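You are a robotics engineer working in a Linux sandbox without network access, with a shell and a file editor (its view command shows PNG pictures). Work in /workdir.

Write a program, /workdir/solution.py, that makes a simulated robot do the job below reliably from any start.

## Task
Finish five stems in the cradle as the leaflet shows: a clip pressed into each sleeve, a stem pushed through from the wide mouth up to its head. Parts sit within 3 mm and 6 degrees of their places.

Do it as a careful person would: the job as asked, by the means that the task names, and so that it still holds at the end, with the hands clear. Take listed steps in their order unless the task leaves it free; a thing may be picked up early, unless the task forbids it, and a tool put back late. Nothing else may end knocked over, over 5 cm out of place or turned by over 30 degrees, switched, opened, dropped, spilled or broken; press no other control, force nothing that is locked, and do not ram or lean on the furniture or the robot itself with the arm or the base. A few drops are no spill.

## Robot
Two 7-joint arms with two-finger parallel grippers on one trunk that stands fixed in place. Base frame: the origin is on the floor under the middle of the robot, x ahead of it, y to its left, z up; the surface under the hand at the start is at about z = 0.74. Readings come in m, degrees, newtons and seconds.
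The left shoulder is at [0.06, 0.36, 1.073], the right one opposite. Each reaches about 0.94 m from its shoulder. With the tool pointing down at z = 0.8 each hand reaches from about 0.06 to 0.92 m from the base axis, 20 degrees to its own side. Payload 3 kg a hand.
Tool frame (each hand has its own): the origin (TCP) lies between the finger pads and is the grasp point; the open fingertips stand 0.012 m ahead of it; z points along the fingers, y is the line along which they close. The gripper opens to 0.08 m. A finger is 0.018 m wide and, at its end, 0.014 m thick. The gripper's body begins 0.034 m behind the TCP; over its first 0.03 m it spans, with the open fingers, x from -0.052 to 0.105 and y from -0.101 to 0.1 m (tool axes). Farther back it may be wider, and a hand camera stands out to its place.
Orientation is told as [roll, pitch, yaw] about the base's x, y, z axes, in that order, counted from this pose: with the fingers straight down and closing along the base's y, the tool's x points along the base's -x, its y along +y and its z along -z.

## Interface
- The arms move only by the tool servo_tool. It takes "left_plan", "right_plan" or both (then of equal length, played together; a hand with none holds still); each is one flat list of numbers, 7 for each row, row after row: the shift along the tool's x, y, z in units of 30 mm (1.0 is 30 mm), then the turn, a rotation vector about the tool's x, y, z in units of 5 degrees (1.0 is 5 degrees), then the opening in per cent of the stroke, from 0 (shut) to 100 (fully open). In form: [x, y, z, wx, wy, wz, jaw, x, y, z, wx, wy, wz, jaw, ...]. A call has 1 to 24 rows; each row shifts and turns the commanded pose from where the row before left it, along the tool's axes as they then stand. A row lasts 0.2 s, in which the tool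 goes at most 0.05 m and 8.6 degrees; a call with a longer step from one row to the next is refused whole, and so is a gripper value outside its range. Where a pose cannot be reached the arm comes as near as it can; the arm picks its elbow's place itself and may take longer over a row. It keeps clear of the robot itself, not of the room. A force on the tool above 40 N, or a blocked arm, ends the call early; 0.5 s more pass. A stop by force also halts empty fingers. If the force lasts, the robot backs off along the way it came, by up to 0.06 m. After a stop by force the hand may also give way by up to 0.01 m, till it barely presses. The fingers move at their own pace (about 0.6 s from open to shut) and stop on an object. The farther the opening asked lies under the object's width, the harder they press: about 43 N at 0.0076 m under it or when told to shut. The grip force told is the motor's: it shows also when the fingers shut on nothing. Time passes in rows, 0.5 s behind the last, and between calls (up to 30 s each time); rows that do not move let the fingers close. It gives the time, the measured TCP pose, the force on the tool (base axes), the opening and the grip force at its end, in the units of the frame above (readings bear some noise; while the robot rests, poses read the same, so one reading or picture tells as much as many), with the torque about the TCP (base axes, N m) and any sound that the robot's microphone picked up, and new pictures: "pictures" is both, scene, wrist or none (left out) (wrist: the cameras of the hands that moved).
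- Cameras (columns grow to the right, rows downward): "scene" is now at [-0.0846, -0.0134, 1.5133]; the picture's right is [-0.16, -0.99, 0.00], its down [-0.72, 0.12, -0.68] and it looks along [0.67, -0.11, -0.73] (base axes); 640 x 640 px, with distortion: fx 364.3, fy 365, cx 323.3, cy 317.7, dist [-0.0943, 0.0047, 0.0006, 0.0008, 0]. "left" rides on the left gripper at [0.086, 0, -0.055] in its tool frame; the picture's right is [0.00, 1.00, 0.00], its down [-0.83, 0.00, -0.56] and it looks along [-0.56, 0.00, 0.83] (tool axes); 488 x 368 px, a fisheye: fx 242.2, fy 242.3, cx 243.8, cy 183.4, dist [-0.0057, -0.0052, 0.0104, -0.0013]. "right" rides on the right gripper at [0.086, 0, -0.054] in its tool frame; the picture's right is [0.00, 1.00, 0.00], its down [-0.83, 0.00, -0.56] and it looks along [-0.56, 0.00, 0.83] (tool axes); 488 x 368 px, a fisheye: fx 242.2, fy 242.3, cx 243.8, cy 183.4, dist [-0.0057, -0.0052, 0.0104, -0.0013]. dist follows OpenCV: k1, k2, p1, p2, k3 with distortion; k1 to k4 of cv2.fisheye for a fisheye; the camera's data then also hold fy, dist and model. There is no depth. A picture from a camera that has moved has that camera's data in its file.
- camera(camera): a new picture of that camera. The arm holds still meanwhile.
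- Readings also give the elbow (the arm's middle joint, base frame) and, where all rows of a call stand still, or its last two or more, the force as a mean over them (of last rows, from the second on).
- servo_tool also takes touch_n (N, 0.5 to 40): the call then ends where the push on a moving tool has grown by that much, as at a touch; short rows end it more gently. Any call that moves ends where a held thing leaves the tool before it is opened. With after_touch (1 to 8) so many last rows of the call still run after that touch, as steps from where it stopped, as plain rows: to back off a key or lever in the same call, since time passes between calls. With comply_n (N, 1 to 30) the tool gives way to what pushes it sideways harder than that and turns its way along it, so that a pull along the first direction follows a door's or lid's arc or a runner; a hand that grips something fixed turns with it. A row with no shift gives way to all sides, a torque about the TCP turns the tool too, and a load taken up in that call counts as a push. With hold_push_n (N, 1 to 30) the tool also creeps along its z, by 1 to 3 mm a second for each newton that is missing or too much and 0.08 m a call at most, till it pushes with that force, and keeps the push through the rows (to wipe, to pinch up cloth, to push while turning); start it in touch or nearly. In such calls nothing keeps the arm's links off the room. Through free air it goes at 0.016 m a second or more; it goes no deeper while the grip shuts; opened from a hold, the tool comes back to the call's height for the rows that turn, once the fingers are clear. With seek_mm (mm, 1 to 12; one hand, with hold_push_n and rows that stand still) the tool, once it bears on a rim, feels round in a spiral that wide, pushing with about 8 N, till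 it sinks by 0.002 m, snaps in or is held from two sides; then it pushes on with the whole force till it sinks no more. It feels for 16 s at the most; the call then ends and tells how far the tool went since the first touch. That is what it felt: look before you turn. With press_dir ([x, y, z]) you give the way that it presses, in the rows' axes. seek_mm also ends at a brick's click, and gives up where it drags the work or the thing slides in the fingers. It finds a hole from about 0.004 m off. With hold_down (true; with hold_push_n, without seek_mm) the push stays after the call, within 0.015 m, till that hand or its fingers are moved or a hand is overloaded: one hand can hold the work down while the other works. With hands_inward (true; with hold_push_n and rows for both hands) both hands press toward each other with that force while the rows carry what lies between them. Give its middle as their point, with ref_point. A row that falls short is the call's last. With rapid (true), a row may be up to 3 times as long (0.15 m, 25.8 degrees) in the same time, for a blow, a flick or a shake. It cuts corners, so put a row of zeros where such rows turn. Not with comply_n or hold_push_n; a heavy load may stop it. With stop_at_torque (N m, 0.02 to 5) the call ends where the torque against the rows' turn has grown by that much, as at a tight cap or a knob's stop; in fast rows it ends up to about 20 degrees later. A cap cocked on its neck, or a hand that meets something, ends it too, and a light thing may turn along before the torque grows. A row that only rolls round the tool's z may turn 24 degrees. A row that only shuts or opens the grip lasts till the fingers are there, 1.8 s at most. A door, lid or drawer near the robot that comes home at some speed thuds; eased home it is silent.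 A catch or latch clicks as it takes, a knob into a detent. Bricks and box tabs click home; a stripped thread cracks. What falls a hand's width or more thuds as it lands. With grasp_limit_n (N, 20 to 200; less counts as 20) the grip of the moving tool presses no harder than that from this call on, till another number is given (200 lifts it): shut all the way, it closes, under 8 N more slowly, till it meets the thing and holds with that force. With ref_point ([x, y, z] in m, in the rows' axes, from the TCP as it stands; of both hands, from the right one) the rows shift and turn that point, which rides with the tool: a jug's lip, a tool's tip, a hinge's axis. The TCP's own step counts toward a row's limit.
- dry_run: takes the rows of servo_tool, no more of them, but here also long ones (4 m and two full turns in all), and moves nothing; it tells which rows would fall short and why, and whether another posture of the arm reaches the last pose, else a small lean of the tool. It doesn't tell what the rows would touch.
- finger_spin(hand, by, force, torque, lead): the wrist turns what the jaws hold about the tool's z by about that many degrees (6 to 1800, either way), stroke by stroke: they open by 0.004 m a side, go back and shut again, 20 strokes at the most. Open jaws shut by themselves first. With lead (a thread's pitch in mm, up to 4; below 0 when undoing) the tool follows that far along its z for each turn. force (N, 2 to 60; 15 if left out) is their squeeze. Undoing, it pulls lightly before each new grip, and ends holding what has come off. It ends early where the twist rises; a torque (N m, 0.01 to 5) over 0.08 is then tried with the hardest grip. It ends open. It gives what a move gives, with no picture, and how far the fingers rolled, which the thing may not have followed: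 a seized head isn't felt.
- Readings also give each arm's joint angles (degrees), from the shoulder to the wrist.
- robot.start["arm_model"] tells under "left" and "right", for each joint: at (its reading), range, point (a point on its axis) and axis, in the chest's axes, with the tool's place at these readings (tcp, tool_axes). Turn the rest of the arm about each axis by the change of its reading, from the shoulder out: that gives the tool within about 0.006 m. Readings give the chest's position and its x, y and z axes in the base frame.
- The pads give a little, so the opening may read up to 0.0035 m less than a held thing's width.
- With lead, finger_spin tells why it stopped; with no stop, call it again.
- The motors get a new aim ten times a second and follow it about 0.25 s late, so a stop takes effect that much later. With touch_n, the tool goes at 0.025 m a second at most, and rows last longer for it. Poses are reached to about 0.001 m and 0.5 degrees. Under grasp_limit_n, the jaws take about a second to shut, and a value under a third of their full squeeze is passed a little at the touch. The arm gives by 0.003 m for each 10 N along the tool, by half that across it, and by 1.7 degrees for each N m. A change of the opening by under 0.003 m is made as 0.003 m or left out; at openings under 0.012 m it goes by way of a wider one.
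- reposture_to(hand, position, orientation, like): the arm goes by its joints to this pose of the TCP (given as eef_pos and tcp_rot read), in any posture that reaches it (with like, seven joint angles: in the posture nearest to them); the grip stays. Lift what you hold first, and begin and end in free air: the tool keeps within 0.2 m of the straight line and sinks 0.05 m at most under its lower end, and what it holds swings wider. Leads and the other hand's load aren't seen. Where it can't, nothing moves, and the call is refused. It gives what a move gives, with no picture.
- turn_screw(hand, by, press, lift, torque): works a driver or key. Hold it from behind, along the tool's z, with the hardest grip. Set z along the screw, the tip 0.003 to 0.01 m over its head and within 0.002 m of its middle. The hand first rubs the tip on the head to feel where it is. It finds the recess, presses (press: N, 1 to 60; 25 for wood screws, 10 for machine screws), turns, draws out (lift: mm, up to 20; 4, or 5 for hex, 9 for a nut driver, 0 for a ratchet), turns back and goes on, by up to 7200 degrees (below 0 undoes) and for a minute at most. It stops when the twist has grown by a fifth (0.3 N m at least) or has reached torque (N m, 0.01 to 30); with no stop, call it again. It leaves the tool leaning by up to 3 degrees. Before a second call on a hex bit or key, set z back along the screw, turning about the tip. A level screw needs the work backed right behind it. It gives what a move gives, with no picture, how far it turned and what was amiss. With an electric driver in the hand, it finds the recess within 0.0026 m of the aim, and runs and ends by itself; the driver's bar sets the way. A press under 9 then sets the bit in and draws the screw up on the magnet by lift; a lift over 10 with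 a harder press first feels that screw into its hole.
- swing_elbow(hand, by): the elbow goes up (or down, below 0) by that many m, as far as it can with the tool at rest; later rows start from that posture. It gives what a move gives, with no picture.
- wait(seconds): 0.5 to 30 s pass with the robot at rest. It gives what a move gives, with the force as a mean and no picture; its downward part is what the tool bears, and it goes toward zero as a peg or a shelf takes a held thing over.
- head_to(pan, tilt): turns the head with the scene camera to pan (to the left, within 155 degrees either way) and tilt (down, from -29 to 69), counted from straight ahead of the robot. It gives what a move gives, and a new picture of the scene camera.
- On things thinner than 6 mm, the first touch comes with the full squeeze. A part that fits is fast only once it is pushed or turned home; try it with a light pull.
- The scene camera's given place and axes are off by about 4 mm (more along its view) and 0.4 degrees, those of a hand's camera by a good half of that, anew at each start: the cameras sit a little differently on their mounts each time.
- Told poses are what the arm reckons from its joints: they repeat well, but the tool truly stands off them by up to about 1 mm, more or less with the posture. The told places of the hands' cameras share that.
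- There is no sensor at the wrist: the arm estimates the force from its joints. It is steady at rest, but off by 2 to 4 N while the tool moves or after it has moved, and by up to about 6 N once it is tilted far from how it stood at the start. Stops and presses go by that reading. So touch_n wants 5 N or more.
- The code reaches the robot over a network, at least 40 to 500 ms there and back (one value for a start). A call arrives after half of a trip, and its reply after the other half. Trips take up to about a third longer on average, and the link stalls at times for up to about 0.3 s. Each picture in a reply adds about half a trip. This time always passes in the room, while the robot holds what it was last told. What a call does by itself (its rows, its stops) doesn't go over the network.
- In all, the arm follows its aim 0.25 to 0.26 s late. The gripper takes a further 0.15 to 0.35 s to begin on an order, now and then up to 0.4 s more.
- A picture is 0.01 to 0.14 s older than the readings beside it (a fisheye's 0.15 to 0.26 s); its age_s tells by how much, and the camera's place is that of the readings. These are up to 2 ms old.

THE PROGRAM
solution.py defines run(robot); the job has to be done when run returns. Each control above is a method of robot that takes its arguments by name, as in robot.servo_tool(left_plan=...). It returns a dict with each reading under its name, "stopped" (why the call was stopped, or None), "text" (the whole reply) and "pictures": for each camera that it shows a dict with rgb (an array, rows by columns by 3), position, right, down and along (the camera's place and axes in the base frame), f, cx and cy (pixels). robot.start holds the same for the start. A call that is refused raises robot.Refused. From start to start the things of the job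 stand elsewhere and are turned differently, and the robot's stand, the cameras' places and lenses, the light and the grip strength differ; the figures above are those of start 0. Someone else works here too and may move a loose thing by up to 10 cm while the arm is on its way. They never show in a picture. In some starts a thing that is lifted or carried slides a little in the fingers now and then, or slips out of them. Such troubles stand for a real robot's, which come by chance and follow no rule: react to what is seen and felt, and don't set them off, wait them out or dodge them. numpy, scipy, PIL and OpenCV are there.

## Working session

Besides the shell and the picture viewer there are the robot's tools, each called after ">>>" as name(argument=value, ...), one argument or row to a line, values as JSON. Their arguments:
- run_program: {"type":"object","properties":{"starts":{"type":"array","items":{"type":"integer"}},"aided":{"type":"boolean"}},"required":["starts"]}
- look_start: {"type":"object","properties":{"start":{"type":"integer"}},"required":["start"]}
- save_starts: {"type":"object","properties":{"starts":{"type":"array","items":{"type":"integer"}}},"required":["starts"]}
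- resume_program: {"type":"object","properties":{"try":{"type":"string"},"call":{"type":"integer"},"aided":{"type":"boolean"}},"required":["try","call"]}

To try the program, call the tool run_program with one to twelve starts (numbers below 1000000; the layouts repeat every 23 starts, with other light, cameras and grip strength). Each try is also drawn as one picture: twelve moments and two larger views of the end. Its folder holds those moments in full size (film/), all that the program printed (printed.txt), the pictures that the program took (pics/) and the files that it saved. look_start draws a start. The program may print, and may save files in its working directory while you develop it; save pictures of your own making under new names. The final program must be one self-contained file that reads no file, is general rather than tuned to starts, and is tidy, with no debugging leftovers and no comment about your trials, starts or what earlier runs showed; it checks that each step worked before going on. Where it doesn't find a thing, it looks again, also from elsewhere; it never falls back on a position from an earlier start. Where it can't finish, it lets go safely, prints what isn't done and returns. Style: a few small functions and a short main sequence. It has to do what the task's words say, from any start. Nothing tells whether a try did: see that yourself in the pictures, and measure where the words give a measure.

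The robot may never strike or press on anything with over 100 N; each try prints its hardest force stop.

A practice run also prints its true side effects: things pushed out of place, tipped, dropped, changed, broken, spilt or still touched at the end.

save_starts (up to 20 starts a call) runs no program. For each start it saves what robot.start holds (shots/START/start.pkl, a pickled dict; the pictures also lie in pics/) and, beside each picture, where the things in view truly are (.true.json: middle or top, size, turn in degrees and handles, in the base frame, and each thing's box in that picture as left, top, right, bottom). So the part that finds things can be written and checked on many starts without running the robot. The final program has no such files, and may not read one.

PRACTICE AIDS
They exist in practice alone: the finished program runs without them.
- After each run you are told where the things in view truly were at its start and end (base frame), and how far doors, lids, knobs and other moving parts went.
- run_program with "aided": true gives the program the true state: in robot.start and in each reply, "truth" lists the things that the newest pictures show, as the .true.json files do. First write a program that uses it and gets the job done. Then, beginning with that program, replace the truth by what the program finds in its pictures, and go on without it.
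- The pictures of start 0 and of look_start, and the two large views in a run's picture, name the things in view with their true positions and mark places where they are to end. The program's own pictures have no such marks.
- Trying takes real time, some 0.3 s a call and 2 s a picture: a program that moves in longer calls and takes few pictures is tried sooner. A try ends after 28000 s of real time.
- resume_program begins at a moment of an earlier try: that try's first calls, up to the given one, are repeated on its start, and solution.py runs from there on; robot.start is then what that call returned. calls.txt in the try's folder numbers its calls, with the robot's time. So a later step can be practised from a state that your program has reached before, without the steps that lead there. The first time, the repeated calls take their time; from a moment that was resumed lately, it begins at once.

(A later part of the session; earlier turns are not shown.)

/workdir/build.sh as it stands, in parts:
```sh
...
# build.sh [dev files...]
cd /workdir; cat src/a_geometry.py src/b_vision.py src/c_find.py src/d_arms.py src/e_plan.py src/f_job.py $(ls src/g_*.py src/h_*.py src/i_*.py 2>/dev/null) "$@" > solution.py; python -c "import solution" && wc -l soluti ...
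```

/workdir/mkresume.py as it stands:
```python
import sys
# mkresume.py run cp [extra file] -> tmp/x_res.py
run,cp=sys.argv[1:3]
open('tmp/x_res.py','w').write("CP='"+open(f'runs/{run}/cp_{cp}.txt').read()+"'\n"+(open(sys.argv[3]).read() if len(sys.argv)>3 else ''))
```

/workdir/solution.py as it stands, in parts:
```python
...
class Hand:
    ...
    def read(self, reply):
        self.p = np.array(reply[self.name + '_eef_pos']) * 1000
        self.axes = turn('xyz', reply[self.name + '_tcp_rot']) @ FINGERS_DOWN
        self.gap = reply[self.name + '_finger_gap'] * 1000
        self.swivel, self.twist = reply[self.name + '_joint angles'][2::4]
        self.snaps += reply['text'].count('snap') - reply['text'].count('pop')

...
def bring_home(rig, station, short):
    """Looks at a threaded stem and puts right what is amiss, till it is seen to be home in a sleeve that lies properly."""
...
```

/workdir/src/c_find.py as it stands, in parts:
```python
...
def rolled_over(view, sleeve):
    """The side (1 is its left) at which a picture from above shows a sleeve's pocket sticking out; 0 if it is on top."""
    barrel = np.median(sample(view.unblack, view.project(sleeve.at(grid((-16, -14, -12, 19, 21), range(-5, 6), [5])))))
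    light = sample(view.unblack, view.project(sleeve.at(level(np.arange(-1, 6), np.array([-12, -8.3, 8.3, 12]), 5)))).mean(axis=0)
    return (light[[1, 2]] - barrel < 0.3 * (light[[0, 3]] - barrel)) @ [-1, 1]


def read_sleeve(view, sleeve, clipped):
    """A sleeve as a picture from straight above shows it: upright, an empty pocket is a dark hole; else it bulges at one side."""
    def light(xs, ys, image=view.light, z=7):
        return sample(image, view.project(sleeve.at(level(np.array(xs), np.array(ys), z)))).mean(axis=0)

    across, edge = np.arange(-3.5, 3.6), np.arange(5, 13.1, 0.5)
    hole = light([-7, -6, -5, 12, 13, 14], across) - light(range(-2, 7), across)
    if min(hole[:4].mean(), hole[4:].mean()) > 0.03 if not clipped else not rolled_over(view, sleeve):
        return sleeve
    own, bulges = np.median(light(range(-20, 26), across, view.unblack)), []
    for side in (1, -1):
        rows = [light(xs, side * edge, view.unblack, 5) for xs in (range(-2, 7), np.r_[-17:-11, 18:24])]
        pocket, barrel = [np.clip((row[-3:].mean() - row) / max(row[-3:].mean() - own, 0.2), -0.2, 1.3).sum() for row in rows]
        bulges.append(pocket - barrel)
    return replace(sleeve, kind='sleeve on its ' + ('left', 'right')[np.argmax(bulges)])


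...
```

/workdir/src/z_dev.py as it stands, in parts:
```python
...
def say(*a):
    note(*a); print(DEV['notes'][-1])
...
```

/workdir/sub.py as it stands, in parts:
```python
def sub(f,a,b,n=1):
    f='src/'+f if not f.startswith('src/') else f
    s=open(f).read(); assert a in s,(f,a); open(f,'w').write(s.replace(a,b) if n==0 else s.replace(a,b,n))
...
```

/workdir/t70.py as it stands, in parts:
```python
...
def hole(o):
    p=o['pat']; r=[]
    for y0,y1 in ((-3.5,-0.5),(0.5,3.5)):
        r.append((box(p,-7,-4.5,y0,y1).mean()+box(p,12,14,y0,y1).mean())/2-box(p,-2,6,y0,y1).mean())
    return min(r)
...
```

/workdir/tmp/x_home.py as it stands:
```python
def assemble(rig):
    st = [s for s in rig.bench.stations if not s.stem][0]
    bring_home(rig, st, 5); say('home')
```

```bash
cd /workdir; cat src/h_stems.py src/i_main.py
```

```text
# ---------------------------------------------------------------- stems

MOUTH, ALONG = np.array([-34.0, 0, 0]), np.array([1.0, 0, 0])
HEAD, NECK, HINGE, READY = np.zeros(3), 45 * ALONG, 203 * ALONG, 228
STEM_LEVELS = (REST_HEIGHT, TABLE + 4)
DODGES = [(3, -2), (3, 1), (0, -2.5), (0, 1.5), (-1.5, -0.5), (4.5, -1), (1.5, -4), (1.5, 3), (-3, -2.5), (-3, 1.5), (1, -1)]


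def look_at_stem(rig, hand, stem, along, sides):
    """A picture of a place on a stem, with the camera so far to one of its sides."""
    view = rig.look_at(stem.at([along, 0, 0]), grid((0, 45, 90), sides, (135, 160)) @ turn('z', stem.yaw).T, [hand])
    if not view:
        raise Mishap
    return view


def triangulate(above, side, shaft, point):
    """Where a point of a stem is that one view shows: the other view's line of the shaft tells its height."""
    line = side.fit(shaft, [0, 15, 7], side.unlike_stem)
    if line.score < 0.3:
        raise Mishap
    return above.meet(point, side.place, np.cross(line.p - side.place, heading(line.yaw)))


def plan_stem(rig, stem, sleeve, doubt):
    """The best grasp. Its goal is home, unless the hand would have to roll to reach that: then it lets go short."""
    room, moves = Room(rig.bench.heights(stem), doubt), []
    stages = [(STEM_GRASPS, stem)] + [(STEM_HOLDS, stem_in(sleeve, short, -3)) for short in range(235, 110, -15)]
    for short in (30, 45, 60, 75, 90, 105):
        move = room.cheapest([rig.right], stem, *stages, (STEM_HOLDS, stem_in(sleeve, short, -1.5)))
        moves.append(replace(move, cost=move.cost + 2 + (short / 70) ** 4))
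    home = room.cheapest([rig.right], stem, *stages, (STEM_HOLDS, stem_in(sleeve, 12)), (STEM_HOLDS, stem_in(sleeve, 0, 14)))
    if home.end[1][2] > -7:
        moves.append(replace(home, goal=stem_in(sleeve, 0, -0.5), end=(home.end[0] - 14.5 * UP, home.end[1])))
    return min(moves, key=cost_of)


def in_lane(bench):
    """The loose stems that the cord of another would be dragged over on its way into the cradle."""
    return [stem for stem in bench.loose('stem') if bench.cradle.local(stem.at([HEAD, HINGE]))[:, 1].max() > -415]


def next_stem(bench, stems, doubt):
    """While the lane has to be cleared, the outermost stem in it; else the innermost of all."""
    lane = [stem for stem in in_lane(bench) if stem in stems] * (len(in_lane(bench)) > 1)
    return max(lane or stems, key=lambda stem: stem.at(HINGE / 2)[1] * (-1 if lane else 1) + 60 * doubt * np.random.random())


def choose_stem(rig, doubt):
    """Looks afresh at the stem that is next, from above and from a side; gives it, and whether it lies level."""
    bench = rig.bench
    middle = next_stem(bench, bench.loose('stem'), doubt).at(NECK)
    above = rig.look_down(middle + np.random.uniform(-15, 15, 3) * doubt, [200, 230, 260], [rig.right])
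    seen = bench.stems(above, 0.55 - 0.05 * doubt) if above else []
    bench.things = [thing for thing in bench.things if thing.kind != 'stem' or apart(thing.at(NECK), middle) > 20]
    bench.note(seen)
    seen = [stem for stem in seen if stem in bench.things and apart(stem.at(NECK), middle) < 125]
    if not seen:
        return None, False
    stem = next_stem(bench, seen, doubt)
    side = look_at_stem(rig, rig.right, stem, 30, (-115, 115))
    stem.p = triangulate(above, side, Thing('shaft', stem.at([88, 0, 0]), stem.yaw), stem.p)
    seen = fit_stem(side, fit_stem(side, stem, [14, 0, 0]), [2, 2, 1])
    height = min(STEM_LEVELS, key=lambda height: abs(height - stem.p[2]))
    if seen.score < 0.35 or abs(height - stem.p[2]) > 2.8:
        stem.p[2] = max(stem.p[2] - 3 * doubt * np.random.random(), TABLE + 4)
        return stem, False
    stem.p = np.r_[stem.at([stem.local(seen.p)[0], 0, 0])[:2], height]
    return stem, True


def set_aside(rig, stem, doubt):
    """Lays a stem on the table beyond the lane, its cord trailed out behind it; True if that was done."""
    hand, heights = rig.right, rig.bench.heights(stem)
    places = [Thing('stem', rig.bench.cradle.at([-110, y, 4.8]), rig.bench.cradle.yaw) for y in range(-540, -399, 35)]
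    room, ground = Room(heights, doubt), level(np.arange(-15, 230, 3), np.arange(-21, 22, 3), 0)
    moves = [room.cheapest([hand], stem, (STEM_CARRIES, stem), (STEM_CARRIES, place)) for place in places]
    move = min(moves, key=lambda move: (move.cost == np.inf, (heights[cell_of(move.goal.at(ground))] > TABLE).sum()))
    if move.cost == np.inf or not take(rig, move):
        return False
    place = move.goal
    p, angles = pose_on(place, move.grasp)
    angles[0] = hand.reach(p, angles)[1]
    way = [(np.r_[p[:2], hand.aim[2]] - behind * heading(place.yaw), angles) for behind in (120, 0)]
    done = hand.follow(way, step=20, swing=4, rest=1) and hand.holds()
    if done:
        hand.lower(p)
        hand.grip(move.grasp.opening)
    hand.rise(25, step=10)
    rig.bench.note([place if done else replace(stem, p=stem.p + (hand.p - move.start[0]) * [1, 1, 0])])
    return done


def roll_stem(rig, stem):
    """Rolls a stem a quarter turn towards its freer side, under the shut fingers' tip."""
    level_tip = PRESSES[PRESSES.cost == 0]
    others = [stem.local(other.p)[1] for other in rig.bench.loose('stem') if other is not stem]
    travel = 11 if min(others, key=abs, default=1) < 0 else -11
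    stages = [(level_tip, replace(stem, p=stem.at([85, aside, 2.5]))) for aside in (-travel / 4, travel * 3 / 4)]
    move = Room(rig.bench.heights(stem)).cheapest([rig.right], stem, *stages)
    if move.cost < np.inf:
        drag(rig, replace(move, goal=stem))


def take_flat(rig, move):
    """Takes a stem by its head. One that the jaws feel to stand on edge is put down again and rolled over."""
    if not take(rig, move):
        return False
    if abs(move.hand.gap - 10.3) < 1.3:
        return True
    move.hand.lower(move.start[0])
    move.hand.let_go()
    rig.bench.note([move.part])
    roll_stem(rig, move.part)
    return False


def fetch_stem(rig, sleeve):
    """Clears the lane of all other stems, and gets one into the right hand with its head flat between the jaws."""
    bench, doubt = rig.bench, 0
    for _ in range(20):
        if not bench.loose('stem'):
            spots = bench.cradle.at(grid((-110, 40), (-470, -270, -70), [0])) + np.random.uniform(-30, 30, 3)
            rig.note_all([rig.look_down(spot, [220, 260]) for spot in spots])
            continue
        stem, lies_level = choose_stem(rig, doubt)
        if stem:
            move, crowded = plan_stem(rig, stem, sleeve, doubt), set(in_lane(bench)) - {stem}
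            if crowded or move.cost == np.inf or not lies_level:
                doubt *= not set_aside(rig, stem, doubt)
            elif take_flat(rig, move):
                return move
        doubt = min(doubt + 0.25, 2)
    raise Unfinished('no stem could be taken')


def swing_stem(hand, p, angles):
    """Swings the held stem round just above the table, its tip on a straight way, and trails its cord out on the way to p."""
    turned, height = np.r_[hand.reach(p, angles)[1], angles[1:]], max(p[2], hand.aim[2]) + 18
    ends = [q + HINGE[0] * heading(a[0]) for q, a in ((hand.aim, hand.angles), (p - 60 * heading(angles[0]), turned))]
    way = [(np.r_[hinge[:2], height] - HINGE[0] * heading(between[0]), between)
           for hinge, between in zip(np.linspace(*ends, 8), np.linspace(hand.angles, turned, 8))]
    return hand.follow(way + [(np.r_[p[:2], height], turned)], step=22, swing=4.5, rest=1) and hand.holds() and hand.lower(p)


def sight_tip(rig, move, sleeve):
    """Looks at the stem that is held ready with the other hand's camera: its tip's hinge and end, as they stand to the sleeve."""
    ready = stem_in(sleeve, READY)
    above, side = [look_at_stem(rig, rig.left, ready, 200, sides) for sides in ((0, -20, 20), (-115, 115))]
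    line = above.fit(Thing('shaft', ready.at([140, 0, 0]), ready.yaw), [0, 15, 5], above.unlike_stem)
    tip, landmark = fit_tip(above, line), above.fit(sleeve, [3, 3, 0])
    hinge, felt = triangulate(above, side, line, tip.p), move.carried(HINGE)
    if min(line.score, tip.score, landmark.score) < 0.3 or np.linalg.norm(hinge - ready.at(HINGE)) > 28:
        raise Mishap
    if abs(hinge[2] - felt[2]) < 3.5:
        hinge = above.meet(tip.p, (hinge + 2 * felt) / 3)
    end = above.meet(tip.at([22, 0, 0]), hinge, turn('ZX', [ready.yaw, move.end[1][2]])[:, 2])
    return hinge + sleeve.p - landmark.p, end + sleeve.p - landmark.p


def comb_tip(rig, move, sleeve, hinge):
    """Straightens the held stem's folded tip: in the nearest lane, it is drawn back between the other hand's pads."""
    hand, start, forward = move.hand, move.hand.aim, heading(sleeve.yaw)
    shift = rig.bench.stations[-1].seat.p - sleeve.p
    stem = Thing('stem', hinge + shift - HINGE[0] * forward, sleeve.yaw)
    p, angles = Room(rig.bench.heights()).cheapest([rig.left], stem, (COMBS, stem)).start
    rig.left.rise(25)
    if hand.go(start + shift, step=15, rest=1) and rig.travel(rig.left, p, angles, jaw=26) and rig.left.lower(p):
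        rig.left.grip(9)
        hand.go(hand.aim - 50 * forward, step=4, touch_n=7)
    rig.left.grip(26)
    rig.left.rise(30, step=10)
    hand.follow([(start - 50 * forward, hand.angles), (start, hand.angles)], step=15, rest=1)


def feed(hand, sleeve, to_hand, side):
    """Feeds the shaft's blunt end through the bore; where it catches, it is drawn back and tried a little to each side."""
    for aside, higher in DODGES:
        hinge = sleeve.local(hand.p - to_hand)
        if hand.go(hand.aim + (40 - hinge[0]) * heading(sleeve.yaw), step=2.2, touch_n=7):
            return True
        depth = sleeve.local(hand.p - to_hand)[0]
        if depth < MOUTH[0] - 4:
            break
        back = [hand.aim - 4 * heading(sleeve.yaw), sleeve.at([depth - 4, side * aside, higher]) + to_hand]
        hand.follow([(p, hand.angles) for p in back], rest=1)
    return False


def enter(move, sleeve, hinge, end):
    """Lines the held stem up with the sleeve, leads its hinged tip into the mouth and on through the bore; False if it misses."""
    hand, in_tool = move.hand, (hinge - move.hand.p) @ move.hand.axes
    straighten = Rotation.align_vectors([heading(sleeve.yaw)], [hinge - move.carried(HEAD)])[0].as_matrix()
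    angles, bent = angles_of(straighten @ attitude(hand.angles), hand.angles[0]), unit(straighten @ (end - hinge)) @ turn('z', sleeve.yaw)
    side = np.sign(bent[1])
    way = sleeve.at(MOUTH - [30 * bent, 18 * bent, 16 * unit(bent + ALONG), (11, -2.5 * side, 0.5), (6, -1.5 * side, 0.7)])
    hand.go(way[0] - straighten @ hand.axes @ in_tool, angles, step=5)
    to_hand = -hand.axes @ in_tool
    hand.settle(way[0] + to_hand, 0.7)
    if not hand.follow([(p + to_hand + hand.aim - hand.p, angles) for p in way[1:]], step=2.5, rest=1, touch_n=7):
        return False
    hand.settle(way[-1] + to_hand, 0.7)
    return feed(hand, sleeve, to_hand, side)


def level_out(move, sleeve):
    """Brings a threaded stem's head onto the sleeve's axis, from above, so that the stem bears down on the sleeve."""
    hand = move.hand
    on_axis = hand.aim + sleeve.at(sleeve.local(move.carried(HEAD)) * ALONG) - move.carried(HEAD)
    hand.follow([(on_axis + higher * UP, hand.angles) for higher in (1.5, -0.5)], step=2, rest=1)


def thread(rig, move, sleeve, start):
    """Gets the held stem's tip through the sleeve, which the other hand holds meanwhile."""
    for attempt in range(4):
        hinge, end = sight_tip(rig, move, sleeve)
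        if attempt < 3 and unit(end - hinge) @ heading(sleeve.yaw) < 0.78:
            comb_tip(rig, move, sleeve, hinge)
            continue
        steady(rig, sleeve)
        if enter(move, sleeve, hinge, end):
            level_out(move, sleeve)
            rig.left.rise(20, step=10)
            return rig.park(rig.left)
        drawn_back = move.hand.go(start, step=8, rest=1) and move.hand.holds()
        rig.left.rise(20, step=10)
        if not drawn_back:
            break
    raise Mishap


def push_on(move, sleeve):
    """Pushes a threaded stem to its goal and lets go; gives how short it is. It rides a little low, lest it lift the sleeve."""
    hand, forward = move.hand, heading(sleeve.yaw)
    near = move.goal.p - 14 * forward + hand.p - move.carried(HEAD)
    aim = near + hand.aim - hand.p - 0.5 * UP
    if any(hand.holds() and hand.go(aim, touch_n=7) for _ in range(2)):
        hand.settle(near, 0.6)
        hand.go(hand.aim + 17 * forward, step=2, touch_n=7)
    short = -stem_in(sleeve).local(move.carried(HEAD))[0]
    hand.grip(17)
    hand.go(hand.aim - 25 * hand.axes[:, 2], step=8)
    return short


def push_home(rig, sleeve, stem):
    """Pushes the stem on with a fingertip, till its head is felt to meet the sleeve."""
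    behind = replace(stem, p=stem.at([-6, 0, 0]))
    move = Room(rig.bench.heights()).cheapest([rig.right, rig.left], stem, (PUSHES, behind), (PUSHES, stem_in(sleeve, 3)))
    hand, (p, angles) = move.hand, move.start
    if move.cost < np.inf and rig.travel(hand, p, angles, jaw=0) and hand.lower(p):
        hand.go(hand.aim + move.end[0] - p + 7 * heading(sleeve.yaw), touch_n=6)
        hand.go(hand.p - 3 * heading(sleeve.yaw))
    hand.rise(25, step=10)


def lay_flat(rig, stem, side, height):
    """Wipes a fingertip across a threaded stem's head, from the side to which it has rolled."""
    stages = [(WIPES, replace(stem, p=stem.at([0, side * aside, height]))) for aside in (16, -4)]
    brush(rig, Room(rig.bench.heights()).cheapest(rig.hands, stem, *stages))


def bring_home(rig, station, short):
    """Looks at a threaded stem and puts right what is amiss, till it is seen to be home in a sleeve that lies properly."""
    for attempt in range(12):
        view = rig.look_down(stem_in(station.sleeve, short).at([15, 0, 0]), np.array([120, 150, 190]) + 20 * (attempt % 3))
        if not view:
            continue
        sleeve, stem = view.fit(station.sleeve, [8, 3, 2]), stem_in(station.sleeve, short)
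        for reach in ([20 + 5 * attempt, 2, 0], [2, 2, 1]):
            stem = fit_stem(view, stem, reach, sleeve)
        if sleeve.score < 0.4 or apart(sleeve.p, station.sleeve.p) > 3.5 or rolled_over(view, sleeve):
            check_sleeve(rig, station)
            if not station.sleeve:
                raise Unfinished('a sleeve has left its seat with a stem in it')
        elif stem.score > 0.4:
            short, roll = -stem_in(sleeve).local(stem.p)[0], roll_of(view, stem)
            if roll and short > 2.5:
                lay_flat(rig, stem, 1 if roll == 1 else -1, 2.6 - 0.3 * attempt - max(short - 55, 0) / 8)
            elif short > min(1.8 + 0.2 * attempt, 2.5):
                push_home(rig, sleeve, stem)
                short = 0
            else:
                return
    raise Unfinished('a stem does not go home')


def put_back(rig, move, start):
    """Draws a held stem out of the sleeve, and lays it where it was taken."""
    hand = move.hand
    rig.park(rig.left)
    if hand.holds():
        hand.go(np.r_[start[:2], hand.aim[2]], step=8)
        swing_stem(hand, *move.start)
    hand.let_go()
    rig.bench.note([move.part])


def insert_stem(rig, stations):
    """Pushes a stem through the sleeve of the first of these stations, till its head is seen to be home."""
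    station, sleeve = stations[0], stations[0].sleeve
    move = fetch_stem(rig, sleeve)
    start = move.end[0] + stem_in(sleeve, READY).p - move.goal.p
    try:
        if not swing_stem(move.hand, start, move.end[1]):
            raise Mishap
        thread(rig, move, sleeve, start)
    except Mishap:
        put_back(rig, move, start)
        raise
    bring_home(rig, station, push_on(move, sleeve))
    station.stem = True


# ---------------------------------------------------------------- the job

STEPS = {'sleeve': seat_sleeve, 'clip': press_clip, 'stem': insert_stem}


def missing(bench):
    """For each kind of part that is not yet in everywhere, in the leaflet's order: the stations that lack it."""
    lacking = {kind: [station for station in bench.stations if not getattr(station, kind)] for kind in STEPS}
    return {kind: stations for kind, stations in lacking.items() if stations}


def assemble(rig):
    mishaps = 0
    while todo := missing(rig.bench):
        kind = next(iter(todo))
        try:
            STEPS[kind](rig, todo[kind])
            if kind == 'clip' and kind not in missing(rig.bench):
                check_sleeves(rig)
        except Mishap:
            mishaps += 1
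            if mishaps > 15:
                raise Unfinished(f'the {kind} step keeps going wrong')
            recover(rig)


def run(robot):
    rig = Rig(robot)
    try:
        rig.survey()
        assemble(rig)
    except Unfinished as trouble:
        undone = ', '.join(f'{len(stations)} {kind}(s)' for kind, stations in missing(rig.bench).items())
        print(f'Not finished: {trouble}. Not in place: {undone or "all parts"}.')
    for hand in sorted(rig.hands, key=lambda hand: hand.p[2]):
        if hand.holds():
            lay_down(rig, hand)
        rig.park(hand)
```

```bash
cd /workdir; cat src/z_dev.py; cat tmp/f.sh; ls runs | tail -30
```

```text
# ================================================================ DEV ONLY
import pickle, time, base64, zlib
np.set_printoptions(precision=1, suppress=True, linewidth=170)
DEV = dict(calls=0, truth=[], log=[], views=[], notes=[])
def note(*a):
    DEV['notes'].append(f"[{DEV['calls']}] " + ' '.join(map(str, a)))
def say(*a):
    note(*a); print(DEV['notes'][-1])
class Proxy:
    def __init__(self, robot):
        self.r = robot; self.start = robot.start; self.Refused = robot.Refused
    def __getattr__(self, name):
        f = getattr(self.r, name)
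        def call(**k):
            reply = f(**k); DEV['calls'] += 1
            if name == 'camera':
                DEV['truth'] = reply.get('truth') or []
                DEV['views'].append(dict(call=DEV['calls'], hand=k['camera'], truth=DEV['truth'], tag=DEV.get('tag')))
            else:
                h = k.get('hand') or ('left' if 'left_plan' in k else 'right')
                heard = [l for l in reply['text'].split('\n') if 'heard' in l or 'reach' in l]
                note(h[0], len(k.get(h + '_plan', [])) // 7, np.array(reply[h + '_eef_pos']) * 1000, np.array(reply[h + '_tcp_rot']), 'F', np.array(reply[h + '_contact_force']),
                     'gap %.1f' % (reply[h + '_finger_gap'] * 1000), 'J', np.array(reply[h + '_joint angles']).round().astype(int), {a: b for a, b in k.items() if 'plan' not in a} or '', reply['stopped'] or '', heard or '')
            return reply
        return call
TRUE_NAME = dict(slee='bare sleeve', clip='roller clip', stem='bare stem')
def true_of(part):
    ts = [t for t in DEV['truth'] if t['name'] == TRUE_NAME[part.kind[:4]]]
    if not ts: return None
    mid = part.at([101.5, 0, 0]) if part.kind == 'stem' else part.p
    t = min(ts, key=lambda t: apart(np.array(t['centre']) * 1000, mid))
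    return Thing(part.kind, np.array(t['centre']) * 1000, t['yaw'], t)
def versus(part):
    t = true_of(part)
    if t is None: return f'{part.kind} {part.p} {part.yaw:.0f} s{part.score:.2f} no truth'
    return f'{part.kind} {part.p} {part.yaw:.0f} s{part.score:.2f} err {part.p - t.p} {wrap(part.yaw - t.yaw):.0f} t{t.score["tilt"]}'
_look = Hand.look
def _logged_look(self):
    v = _look(self); DEV['views'][-1].update(gap=self.gap, tcp=self.p, offset=np.zeros(3), camera_place=self.camera_place.copy(), camera_axes=self.camera_axes); return v
Hand.look = _logged_look
def dump():
    open('notes.txt', 'w').write('\n'.join(DEV['notes'])); pickle.dump(DEV['views'], open('views.pkl', 'wb'))
def traced(name, describe, loud=False, tag=None):
    f = globals()[name]
    def g(*a, **k):
        if tag: DEV['tag'] = tag(*a)
        t0 = time.time()
        try: r = f(*a, **k)
        except Mishap: note('## MISHAP in', name); raise
        (say if loud else note)('##', name, describe(r, *a), f'{time.time() - t0:.0f}s')
        if tag: DEV['tag'] = None
        return r
    globals()[name] = g
traced('inspect', lambda r, rig, part, *a: versus(r[0]) + ' ' + r[1].name if r[0] else f'GONE {part.kind} {part.p} {part.score:.2f}', tag=lambda rig, part, *a: part.kind[:4])
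traced('plan', lambda m, rig, part, goals, *a: f'{m.cost:.1f} {m.hand.name} {m.grasp is not None and (m.grasp.angles, round(m.grasp.opening))} -> {"GOAL" if m.goal in goals else m.goal.kind} {m.goal.p} {m.goal.yaw:.0f}')
traced('take', lambda r, rig, m: f'{r} gap {m.hand.gap:.1f}')
traced('in_hand', lambda r, view, m: versus(r) + f' shift {m.goal.local(r.p - view.tcp + m.end[0])}')
traced('seat_sleeve', lambda r, rig, ss: str([s.seat.p[1].round(1) for s in ss[:1]]) +  ' '.join(f'{versus(s.sleeve)} true {true_of(s.sleeve) and true_of(s.sleeve).p}' for s in ss if s.sleeve))
traced('press_clip', lambda r, rig, ss: ' '.join(f'snap {s.seat.p}' for s in ss if s.clip))
traced('insert_stem', lambda *a: 'done')
traced('recover', lambda *a: '')
traced('check_sleeves', lambda r, rig: str([s.sleeve and s.seat.local(s.sleeve.p)[:2].round(1).tolist() for s in rig.bench.stations]))
STEPS.update(sleeve=seat_sleeve, clip=press_clip, stem=insert_stem)
def tr(name, near):
    ts = [t for t in DEV['truth'] if t['name'] == name]
    if not ts: return 'none'
    t = min(ts, key=lambda t: np.linalg.norm(np.array(t.get('pivot', t['centre'])) * 1000 - near))
    return f"{np.array(t['pivot']) * 1000} bend {t['now']} ax {t['axis']}" if 'pivot' in t else f"{np.array(t['centre']) * 1000} y{t['yaw']} t{t['tilt']} z{t['foot_top_z']}"
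def allstems():
    return ' | '.join(f"{(np.array(t['centre'])*1000).round().astype(int)} y{t['yaw']:.0f} t{t['tilt']}" for t in sorted([t for t in DEV['truth'] if t['name'] == 'bare stem'], key=lambda t: -t['centre'][1]))
traced('choose_stem', lambda r, rig, *a: f"n{len(rig.bench.loose('stem'))} " + (f"mid {r[0].at([101.5, 0, 0])} {r[0].yaw:.1f} s{r[0].score:.2f} level {r[1]}" if r[0] else 'NONE') + f" true {allstems()}", tag=lambda *a: 'stem')
traced('fetch_stem', lambda m, rig, sl: f"{m.cost:.1f} {m.end[1]} short {-stem_in(sl).local(m.goal.p)[0]:.0f}")
traced('set_aside', lambda r, *a: f'{r}')
traced('roll_stem', lambda *a: '', loud=True)
traced('set_upright', lambda *a: '', loud=True)
traced('comb_tip', lambda *a: '', loud=True)
traced('put_back', lambda *a: '')
traced('swing_stem', lambda r, *a: f'{r}')
traced('thread', lambda r, rig, m, sl, *a: f'head {stem_in(sl).local(m.carried(HEAD))}')
traced('push_on', lambda r, m, sl, *a: f'short {r:.1f}')
traced('steady', lambda r, rig, sl: f'{rig.left.p} {rig.left.angles}')
traced('feed', lambda r, hand, sl, to, *a: f'{r} {sl.local(hand.p - to)}')

traced('enter', lambda r, *a: f'{r}')
traced('sight_tip', lambda r, *a: f"{r[0]} {r[1]} felt {a[1].carried(HINGE)} head {a[1].carried(HEAD)} true {tr('white tip', r[0])} | {tr('bare stem', r[0] - [0, 101, 0])} | {tr('bare sleeve', a[2].p)} bend {wrap(bearing(r[1] - r[0]) - 90):.0f}", tag=lambda *a: 'held')
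_roll_of = roll_of
def roll_of(view, stem):
    r = _roll_of(view, stem); note('## head', f"roll {r} mid {stem.at([101.5, 0, 0])} s{stem.score:.2f} true {tr('bare stem', stem.at([101.5, 0, 0]))} sleeve {tr('bare sleeve', stem.at([60, 0, 0]))}"); return r
traced('bring_home', lambda *a: '', tag=lambda *a: 'head')
traced('push_home', lambda *a: '')
traced('lay_flat', lambda r, rig, st, *a: str(a), loud=True)
traced('rub', lambda r, rig, sl, sh: str(np.array(sh)[0]), loud=True)
def checkpoint(rig):
    B = rig.bench; tup = lambda t: t and (t.kind, t.p, float(t.yaw), float(t.score))
    st = dict(hands=[{k: v for k, v in h.__dict__.items() if k != 'robot'} for h in rig.hands], cradle=tup(B.cradle),
              things=list(map(tup, B.things)), stations=[(tup(s.seat), tup(s.sleeve), s.clip, s.stem) for s in B.stations], leaflet=B.leaflet, fixed=B.fixed, in_the_way=B.in_the_way, calls=DEV['calls'])
    open(f"cp_{DEV['calls']}.txt", 'w').write(base64.b64encode(zlib.compress(pickle.dumps(st), 9)).decode())
def restore(robot, text):
    st = pickle.loads(zlib.decompress(base64.b64decode(text))); rig = Rig.__new__(Rig); rig.hands = []
    for d in st['hands']:
        h = Hand.__new__(Hand); h.snaps = 0; h.swivel = 0; h.__dict__.update(d); h.camera_place = h.camera_place + h.__dict__.pop('camera_offset', 0); h.robot = robot; rig.hands.append(h)
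    rig.left, rig.right = rig.hands; rig.bench = B = Bench(); B.cradle = Thing(*st['cradle']); DEV['calls'] = st['calls']
    B.things = [Thing(*t) for t in st['things']]
    if 'stations' in st: B.stations = [Station(Thing(*a), b and Thing(*b), c, d) for a, b, c, d in st['stations']]
    else:
        sl = sorted([Thing(*t) for t in st['seated'] if t[0] == 'sleeve'], key=lambda t: -t.p[0])
        B.stations = [Station(Thing('sleeve', B.cradle.at([x, 0, 35.5]), B.cradle.yaw + 90), replace(s, p=s.p + 0.5 * UP), True) for x, s in zip((90, 45, 0, -45, -90), sl)]
    B.leaflet, B.fixed, B.in_the_way = st['leaflet'], st['fixed'], st['in_the_way']
    return rig

_missing = missing
def missing(bench):
    if 'rig' in DEV and not any(h.holds() for h in DEV['rig'].hands) and DEV.get('cp') != DEV['calls']: checkpoint(DEV['rig']); DEV['cp'] = DEV['calls']
    return _missing(bench)
_Rig_init = Rig.__init__
def _init(self, robot):
    if 'CP' in globals() and robot.start['t'] > 1:
        self.__dict__.update(restore(robot, CP).__dict__); self.survey = lambda: None
        for k in self.hands: k.read(robot.start); k.sync()
    else: _Rig_init(self, robot)
    DEV['rig'] = self
Rig.__init__ = _init
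_run = run
def run(robot):
    t0 = time.time()
    try: _run(Proxy(robot))
    finally:
        if DEV.get('final', True) and 'rig' in DEV:
            try:
                DEV['rig'].look_down(DEV['rig'].bench.cradle.at([0, 30, 0]), [220, 250]); DEV['rig'].park(DEV['rig'].left); DEV['rig'].park(DEV['rig'].right)
                for n in ('bare sleeve', 'roller clip', 'bare stem'):
                    note('## END', n, ' | '.join(f"{(np.array(t['centre'])*1000).round().astype(int)} y{t['yaw']:.0f} t{t['tilt']}" for t in sorted([t for t in DEV['truth'] if t['name'] == n], key=lambda t: -t['centre'][0])))
            except Exception as e: note('## END failed', e)
        say('## real', int(time.time() - t0)); dump()
_press = Hand.press
def _logged_press(self, n):
    p0 = self.p; r = _press(self, n); note('## press', r, p0); return r
Hand.press = _logged_press
traced('sight_perch', lambda r, rig, v, s: versus(r) + f' dip {r.dip} from s{s.score:.2f}')
traced('drag', lambda r, rig, m: '')
_furnish = Bench.furnish
def _logged_furnish(self, cradle, bars, views):
    note('## bar', [(b.p, round(b.yaw), round(b.score, 2)) for b in bars], tr('clip bar', cradle.p)); _furnish(self, cradle, bars, views)
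Bench.furnish = _logged_furnish
f () 
{ 
    awk -v a=$2 -v b=$3 '{n=substr($1,2)+0; if(n>=a&&n<=b)print}' runs/$1/notes.txt | sed 's/J \[[^]]*\]//' | cut -c1-200
}
g () 
{ 
    grep "##" runs/$1/notes.txt | awk -v a=$2 -v b=$3 '{n=substr($1,2)+0; if(n>=a&&n<=b)print}' | cut -c1-170
}
h() { grep "##" runs/$1/notes.txt | awk -v a=$2 -v b=$3 '{n=substr($1,2)+0; if(n>=a&&n<=b)print}' | grep -vE "## (in_hand|recover|MISHAP|seat_sleeve|press True|drag)" | sed -E 's/## //; s/ [0-9]+s$//; s/np.float64//g; s/array//; s/ +/ /g; s/\[ /[/g; s/roller //; s/inspect //' | cut -c1-125; }
050_start14
050_start19
050_start21
050_start6
051_start11
051_start12
051_start13
051_start18
051_start20
051_start22
052_start0
052_start14
052_start19
052_start20
052_start5
052_start6
053_start0
054_start0
055_start25
055_start26
055_start28
055_start29
055_start34
055_start35
055_start36
055_start41
055_start42
055_start43
055_start44
055_start45
```

```bash
cd /workdir; cat > tmp/e.py <<'EOF'
from sub import *
sub('src/c_find.py', """    if min(hole[:4].mean(), hole[4:].mean()) > 0.03 if not clipped else not rolled_over(view, sleeve):
        return sleeve
""", """    upright = rolled_over(view, sleeve) == 0 if clipped else min(hole[:4].mean(), hole[4:].mean()) > 0.03
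    if upright:
        return sleeve
""")
EOF
PYTHONPATH=. python tmp/e.py; python mkresume.py 055_start44 530 tmp/x_home.py; ./build.sh src/z_dev.py tmp/x_res.py; ls runs/055_start44 | head -40; . tmp/f.sh; g 055_start44 480 600
```

```text
1937 solution.py
calls.txt
cp_107.txt
cp_127.txt
cp_145.txt
cp_185.txt
cp_209.txt
cp_233.txt
cp_293.txt
cp_321.txt
cp_33.txt
cp_347.txt
cp_362.txt
cp_530.txt
cp_85.txt
film
film.png
notes.txt
pics
printed.txt
solution.py
views.pkl
[485] ## feed True [39.7  2.3  0.5] 16s
[485] ## enter True 29s
[488] ## thread head [-114.5    0.3   -0.5] 77s
[492] ## push_on head [-41.7  -0.2  -1.7] 15s
[498] ## sight_head short 41.2 flat True mid [860.8  45.1 775.5] 89.8 s0.60 true [861.  44. 774.] y90.0 t0 z[0.77, 0.778] sleeve [860.  34. 776.] y90.0 t0 z[0.767, 0.784]
[509] ## sight_head short 6.4 flat False mid [860.9  80.1 775.5] 89.9 s0.74 true [861.  79. 774.] y90.0 t45 z[0.767, 0.781] sleeve [860.  34. 776.] y90.0 t0 z[0.767, 0.78
[520] ## sight_head short 4.9 flat False mid [861.3  81.6 775.5] 89.9 s0.67 true [861.  81. 774.] y90.0 t45 z[0.767, 0.781] sleeve [860.  34. 776.] y90.0 t0 z[0.767, 0.78
[530] ## sight_head short 5.0 flat False mid [861.3  81.4 775.5] 89.5 s0.68 true [861.  81. 774.] y89.0 t45 z[0.767, 0.781] sleeve [860.  34. 776.] y89.0 t0 z[0.767, 0.78
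[535] ## END bare sleeve [860  34 776] y89 t0 | [815  34 776] y90 t0 | [770  34 776] y90 t0 | [725  34 776] y90 t0 | [680  34 776] y90 t0
[535] ## END roller clip [860  36 784] y89 t0 | [815  36 784] y90 t0 | [770  36 784] y90 t0 | [725  36 784] y90 t0 | [680  36 784] y91 t0
[535] ## END bare stem [861  81 774] y89 t45 | [ 762 -402  744] y0 t0 | [ 761 -436  744] y-1 t0 | [ 761 -473  744] y0 t0 | [ 759 -507  744] y0 t0
[535] ## real 1300
```

>>> resume_program(
  try="055_start44",
  call=530,
  aided=true,
)

```text
start 44: the program ran to its end; ended at 922 s after 26 calls; force stops 0; side effects: none; picture: runs/056_start44/film.png
truly, at the start (base frame, m): bare sleeve middle [0.598, 0.216, 0.748], turned -168.0 degrees; bare stem middle [0.81, -0.158, 0.755], turned 4.0 degrees; bare sleeve middle [0.774, 0.398, 0.748], turned 42.0 degrees; bare stem middle [0.81, -0.194, 0.755], turned 2.0 degrees; bare sleeve middle [0.781, 0.269, 0.748], turned 10.0 degrees; bare stem middle [0.81, -0.229, 0.755], turned 1.0 degrees; bare sleeve middle [0.723, 0.207, 0.748], turned 159.0 degrees; bare stem middle [0.811, -0.265, 0.755], turned 0.0 degrees; bare sleeve middle [0.854, 0.432, 0.748], turned 87.0 degrees; bare stem middle [0.811, -0.301, 0.755], turned -2.0 degrees; roller clip middle [0.584, 0.3, 0.742], turned 155.0 degrees; roller clip middle [0.535, 0.23, 0.742], turned -36.0 degrees; clip bar middle [0.597, 0.083, 0.746], turned -90.0 degrees; tied white cord middle [0.646, -0.207, 0.745]; tied white cord middle [0.647, -0.175, 0.745]; tied white cord middle [0.645, -0.242, 0.745]
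truly, at the end (base frame, m): bare sleeve middle [0.86, 0.034, 0.776], turned 90.0 degrees; bare stem middle [0.861, 0.085, 0.774], turned 90.0 degrees; bare sleeve middle [0.68, 0.034, 0.776], turned 90.0 degrees; bare stem middle [0.762, -0.402, 0.744], turned 0.0 degrees; bare sleeve middle [0.725, 0.034, 0.776], turned 90.0 degrees; bare stem middle [0.761, -0.436, 0.744], turned -1.0 degrees; bare sleeve middle [0.77, 0.034, 0.776], turned 90.0 degrees; bare stem middle [0.761, -0.473, 0.744], turned 0.0 degrees; bare sleeve middle [0.815, 0.034, 0.776], turned 90.0 degrees; bare stem middle [0.759, -0.507, 0.744], turned 0.0 degrees; roller clip middle [0.86, 0.036, 0.784], turned 90.0 degrees; roller clip middle [0.77, 0.036, 0.784], turned 90.0 degrees; roller clip middle [0.68, 0.036, 0.784], turned 91.0 degrees; roller clip middle [0.815, 0.036, 0.784], turned 90.0 degrees; roller clip middle [0.725, 0.036, 0.784], turned 90.0 degrees; tied white cord middle [0.595, -0.512, 0.742]
truly, parts that move: flat brown box right lid wing turns from 90 (shut) to 0 (open) degrees: 0 at the start, 0 to 0 on the way, 0 at the end; flat brown box right back ear turns from 90 (shut) to 0 (open) degrees: 0 at the start, 0 to 0 on the way, 0 at the end; flat brown box lid flap turns from 90 (shut) to 0 (open) degrees: 0 at the start, 0 to 0 on the way, 0 at the end; flat brown box lid turns from 90 (shut) to 0 (open) degrees: 0 at the start, 0 to 0 on the way, 0 at the end; flat brown box left lid wing turns from 90 (shut) to 0 (open) degrees: 0 at the start, 0 to 0 on the way, 0 at the end; flat brown box left back ear turns from 90 (shut) to 0 (open) degrees: 0 at the start, 0 to 0 on the way, 0 at the end; white tip turns from 0 (shut) to 90 (open) degrees: 63.3 at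 the start, 63.3 to 64.6 on the way, 64.6 at the end
[539] ## lay_flat (1, 2.6) 15s
[551] home
[556] ## real 66
```

```bash
cd /workdir; . tmp/f.sh; g 056_start44 0 2000; python mkresume.py 055_start35 703 tmp/x_home.py; g 055_start35 660 760; ls runs/055_start35 runs/055_start28| grep cp_
```

```text
[534] ## head roll 1 mid [861.4  81.4 775.5] s0.67 true [861.  81. 774.] y89.0 t45 z[0.767, 0.781] sleeve [860.  34. 776.] y89.0 t0 z[0.767, 0.784]
[539] ## lay_flat (1, 2.6) 15s
[542] ## head roll 0 mid [859.   81.1 775.5] s0.66 true [859.  81. 774.] y91.0 t0 z[0.77, 0.778] sleeve [860.  34. 776.] y90.0 t0 z[0.767, 0.784]
[548] ## push_home  16s
[551] ## head roll 0 mid [860.7  87.2 775.5] s0.64 true [861.  85. 774.] y90.0 t0 z[0.77, 0.778] sleeve [860.  34. 776.] y90.0 t0 z[0.767, 0.784]
[551] ## bring_home  46s
[556] ## END bare sleeve [860  34 776] y90 t0 | [815  34 776] y90 t0 | [770  34 776] y90 t0 | [725  34 776] y90 t0 | [680  34 776] y90 t0
[556] ## END roller clip [860  36 784] y90 t0 | [815  36 784] y90 t0 | [770  36 784] y90 t0 | [725  36 784] y90 t0 | [680  36 784] y91 t0
[556] ## END bare stem [861  85 774] y90 t0 | [ 762 -402  744] y0 t0 | [ 761 -436  744] y-1 t0 | [ 761 -473  744] y0 t0 | [ 759 -507  744] y0 t0
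[556] ## real 66
[663] ## steady [725.2 -64.5 798.6] [-90.   0.   0.] 16s
[668] ## feed True [40.6 -0.8  1. ] 18s
[668] ## enter True 30s
[671] ## thread head [-107.4   -0.1   -0.8] 82s
[676] ## push_on head [-3.6 -0.7  0.5] 20s
[682] ## sight_head short 6.9 flat True mid [725.3 -19.  775.5] 90.2 s0.56 true [725. -19. 778.] y90.0 t3 z[0.769, 0.787] sleeve [725. -61. 778.] y90.0 t3 z[0.767, 0.788]
[708] ## END bare sleeve [860 -66 776] y90 t0 | [815 -66 776] y90 t0 | [770 -66 776] y90 t0 | [725 -61 778] y90 t3 | [680 -66 776] y90 t0
[708] ## END roller clip [860 -64 784] y90 t0 | [815 -64 784] y90 t0 | [770 -64 784] y90 t0 | [725 -59 786] y91 t3 | [680 -64 784] y90 t0
[708] ## END bare stem [861 -15 774] y90 t0 | [ 820 -617  744] y3 t0 | [814 -15 774] y90 t0 | [770 -16 774] y90 t0 | [725 -10 777] y90 t0
[708] ## real 1881
cp_103.txt
cp_131.txt
cp_150.txt
cp_1583.txt
cp_1706.txt
cp_222.txt
cp_250.txt
cp_290.txt
cp_319.txt
cp_33.txt
cp_359.txt
cp_385.txt
cp_416.txt
cp_431.txt
cp_705.txt
cp_74.txt
cp_124.txt
cp_154.txt
cp_179.txt
cp_215.txt
cp_236.txt
cp_259.txt
cp_284.txt
cp_33.txt
cp_333.txt
cp_367.txt
cp_382.txt
cp_522.txt
cp_577.txt
cp_631.txt
cp_703.txt
cp_71.txt
```

```bash
cd /workdir; . tmp/f.sh; f 055_start35 676 706 | cut -c1-150; cat > tmp/x_home.py <<'EOF'
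def assemble(rig):
    st = [s for s in rig.bench.stations if not s.stem][0]
    if not st.sleeve: st.sleeve = replace(st.seat)
    bring_home(rig, st, SHORT); say('home')
SHORT = 3
EOF
python mkresume.py 055_start35 703 tmp/x_home.py; ./build.sh src/z_dev.py tmp/x_res.py; python - <<'EOF'
import pickle,zlib,base64
import solution
st=pickle.loads(zlib.decompress(base64.b64decode(open('runs/055_start35/cp_703.txt').read())))
for s in st['stations']: print(s[0][1], s[1] and s[1][1], s[2], s[3])
print([(h['aim'],h['jaw']) for h in st['hands']])
EOF
```

```text
[676] r 9 [ 725.7 -120.3  785.6] [  0.2 -14.4  90.1] F [-0.8 -1.9  1.4] gap 10.5  {'touch_n': 7} stopped in row 9 (right hand): the force on the tool 
[676] ## push_on head [-3.6 -0.7  0.5] 20s
[677] r 1 [ 725.3 -119.8  784.3] [  0.2 -14.5  90.1] F [-1.3 -0.8  0.5] gap 16.7    
[678] r 4 [ 725.  -126.   808.4] [  0.1 -14.5  90.1] F [-0.4 -2.3  0.5] gap 16.7    
[679] r 8 [727.7 -40.3 815.1] [-0.1 20.1 90.2] F [ 0.9  0.5 -1. ] gap 79.9    
[680] r 1 [727.4 -39.8 806.5] [-0.1 20.1 90.3] F [0.6 2.  0.4] gap 79.9  {'touch_n': 8}  
[681] r 2 [727.5 -39.9 806.7] [-0.1 20.1 90.3] F [0.6 2.  0.2] gap 79.9    
[682] ## sight_head short 6.9 flat True mid [725.3 -19.  775.5] 90.2 s0.56 true [725. -19. 778.] y90.0 t3 z[0.769, 0.787] sleeve [725. -61. 778.] y90.
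[683] r 15 [ 709.4 -140.4  815.3] [   0.1   35.2 -179.6] F [1.2 1.4 0.6] gap 0.0    
[684] r 1 [ 709.1 -140.2  789.6] [   0.1   35.3 -179.6] F [1.1 0.9 2.3] gap 0.0  {'touch_n': 6}  
[685] r 2 [ 710.1 -140.2  789.5] [   0.1   35.2 -179.6] F [0.3 0.9 1.8] gap 0.0    
[686] r 1 [ 710.2 -140.6  780. ] [   0.1   35.3 -179.6] F [0.5 1.6 2.8] gap 0.0  {'touch_n': 6}  
[687] r 1 [ 709.8 -126.2  779.8] [   0.1   35.2 -179.6] F [0.  0.5 1.9] gap 0.0  {'touch_n': 6}  
[688] r 1 [ 709.3 -128.9  778.7] [   0.1   35.3 -179.6] F [0.5 1.3 2. ] gap 0.0    
[689] r 3 [ 709.2 -129.   803. ] [   0.1   35.2 -179.6] F [0.4 1.8 0.5] gap 0.0    
[690] r 5 [660.6 -97.8 814.4] [  -0.1   20.4 -180. ] F [-1.3  1.   1.6] gap 79.9    
[691] r 1 [660.8 -97.8 806.6] [  -0.1   20.4 -180. ] F [-0.2  0.9  2.1] gap 79.9  {'touch_n': 8}  
[692] r 2 [660.8 -97.8 806.6] [ -0.1  20.4 180. ] F [-0.2  0.9  2. ] gap 79.9    
[694] r 4 [659.9 -97.6 826.8] [ -0.2  20.4 180. ] F [-0.4  0.4  1.5] gap 79.9    
[695] r 2 [659.9 -97.6 826.5] [ -0.1  20.4 180. ] F [-0.3  0.4  1.4] gap 79.9    
[697] r 5 [660.2 -97.5 877.3] [  -0.1   20.4 -180. ] F [ 0.7  0.5 -1. ] gap 79.9    
[698] r 2 [660.2 -97.6 877.2] [ -0.1  20.4 180. ] F [ 0.7  0.6 -1.1] gap 79.9    
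[700] r 5 [660.3 -97.6 814.6] [  -0.1   20.2 -180. ] F [0.3 1.2 1.8] gap 79.9    
[701] r 1 [660.7 -97.6 807.2] [ -0.1  20.2 180. ] F [0.4 1.3 1.7] gap 79.9  {'touch_n': 8}  
[702] r 2 [660.6 -97.8 806.7] [  -0.1   20.2 -180. ] F [0.6 1.3 1.6] gap 79.9    
[704] r 17 [ 478.6 -540.6 1018.1] [ -0.1   0.2 146.7] F [1.4 2.7 0.5] gap 79.9    
[705] r 19 [714.6  -1.6 870.8] [  0.2  20.1 150.2] F [-0.1  0.3 -0.7] gap 79.9    
[706] r 2 [714.5  -2.  870.8] [  0.2  20.1 150.2] F [ 0.   0.4 -0.4] gap 79.9    
1939 solution.py
[859.2 -66.3 775.5] [860.  -65.9 775.5] True True
[814.2 -66.4 775.5] [814.8 -67.1 775.5] True True
[769.2 -66.4 775.5] [769.4 -66.  775.5] True True
[724.2 -66.4 775.5] [724.9 -66.2 775.5] True False
[679.2 -66.5 775.5] [679.9 -66.1 775.5] True False
[(array([ 480.,  540., 1020.]), 0), (array([661.2, -97.7, 808.6]), 80)]
```

```bash
cd /workdir; sed -i 's/^SHORT = 3/SHORT = 0/' tmp/x_home.py; python mkresume.py 055_start35 703 tmp/x_home.py; ./build.sh src/z_dev.py tmp/x_res.py
```

```text
1939 solution.py
```

>>> resume_program(
  try="055_start35",
  call=703,
  aided=true,
)

```text
start 35: the program ran to its end; ended at 1393 s after 30 calls; force stops 0; side effects: none; picture: runs/057_start35/film.png
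truly, at the start (base frame, m): bare sleeve middle [0.68, 0.217, 0.748], turned -18.0 degrees; bare stem middle [0.72, -0.197, 0.755], turned -17.0 degrees; bare sleeve middle [0.79, 0.237, 0.748], turned 11.0 degrees; bare stem middle [0.708, -0.231, 0.755], turned -19.0 degrees; bare sleeve middle [0.817, 0.33, 0.748], turned -77.0 degrees; bare stem middle [0.696, -0.265, 0.755], turned -20.0 degrees; bare sleeve middle [0.804, 0.164, 0.748], turned 16.0 degrees; bare stem middle [0.684, -0.298, 0.755], turned -21.0 degrees; bare sleeve middle [0.88, 0.195, 0.748], turned 118.0 degrees; bare stem middle [0.671, -0.332, 0.755], turned -23.0 degrees; roller clip middle [0.588, 0.215, 0.742], turned -64.0 degrees; tied white cord middle [0.549, -0.187, 0.744]; tied white cord middle [0.561, -0.157, 0.745]; tied white cord middle [0.537, -0.219, 0.74]; clip bar middle [0.602, 0.039, 0.746], turned -113.0 degrees; stem rest middle [0.708, -0.269, 0.746], turned -110.0 degrees
truly, at the end (base frame, m): bare sleeve middle [0.725, -0.067, 0.776], turned 90.0 degrees; bare stem middle [0.861, -0.015, 0.774], turned 90.0 degrees; bare sleeve middle [0.68, -0.066, 0.776], turned 90.0 degrees; bare stem middle [0.814, -0.015, 0.774], turned 90.0 degrees; bare sleeve middle [0.815, -0.066, 0.776], turned 90.0 degrees; bare stem middle [0.77, -0.016, 0.774], turned 90.0 degrees; bare sleeve middle [0.86, -0.066, 0.776], turned 90.0 degrees; bare stem middle [0.725, -0.016, 0.774], turned 89.0 degrees; bare sleeve middle [0.77, -0.066, 0.776], turned 90.0 degrees; bare stem middle [0.82, -0.617, 0.744], turned 3.0 degrees; roller clip middle [0.725, -0.065, 0.784], turned 91.0 degrees; roller clip middle [0.86, -0.064, 0.784], turned 90.0 degrees; roller clip middle [0.815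, -0.064, 0.784], turned 90.0 degrees; roller clip middle [0.68, -0.064, 0.784], turned 90.0 degrees; roller clip middle [0.77, -0.064, 0.784], turned 90.0 degrees; flat brown box right back ear middle [0.604, 0.6, 0.741], turned to 0.0 degrees (shut 90.0, open 0.0)
truly, parts that move: flat brown box right back ear turns from 90 (shut) to 0 (open) degrees: 0 at the start, 0 to 0 on the way, 0 at the end; flat brown box right lid wing turns from 90 (shut) to 0 (open) degrees: 0 at the start, 0 to 0 on the way, 0 at the end; flat brown box right side turns from 90 (shut) to 0 (open) degrees: 0 at the start, 0 to 0 on the way, 0 at the end; flat brown box lid turns from 90 (shut) to 0 (open) degrees: 0 at the start, 0 to 0 on the way, 0 at the end; flat brown box back wall turns from 90 (shut) to 0 (open) degrees: -0 at the start, -0 to -0 on the way, -0 at the end; flat brown box lid flap turns from 90 (shut) to 0 (open) degrees: 0 at the start, 0 to 0 on the way, 0 at the end; flat brown box left lid wing turns from 90 (shut) to 0 (open) degrees: 0 at the start, 0 to 0 on the way, 0 at the end; flat brown box left back ear turns from 90 (shut) to 0 (open) degrees: 0 at the start, 0 to 0 on the way, 0 at the end
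[722] ## rub [-8.8  0.   0. ] 24s
[728] home
[733] ## real 54
```

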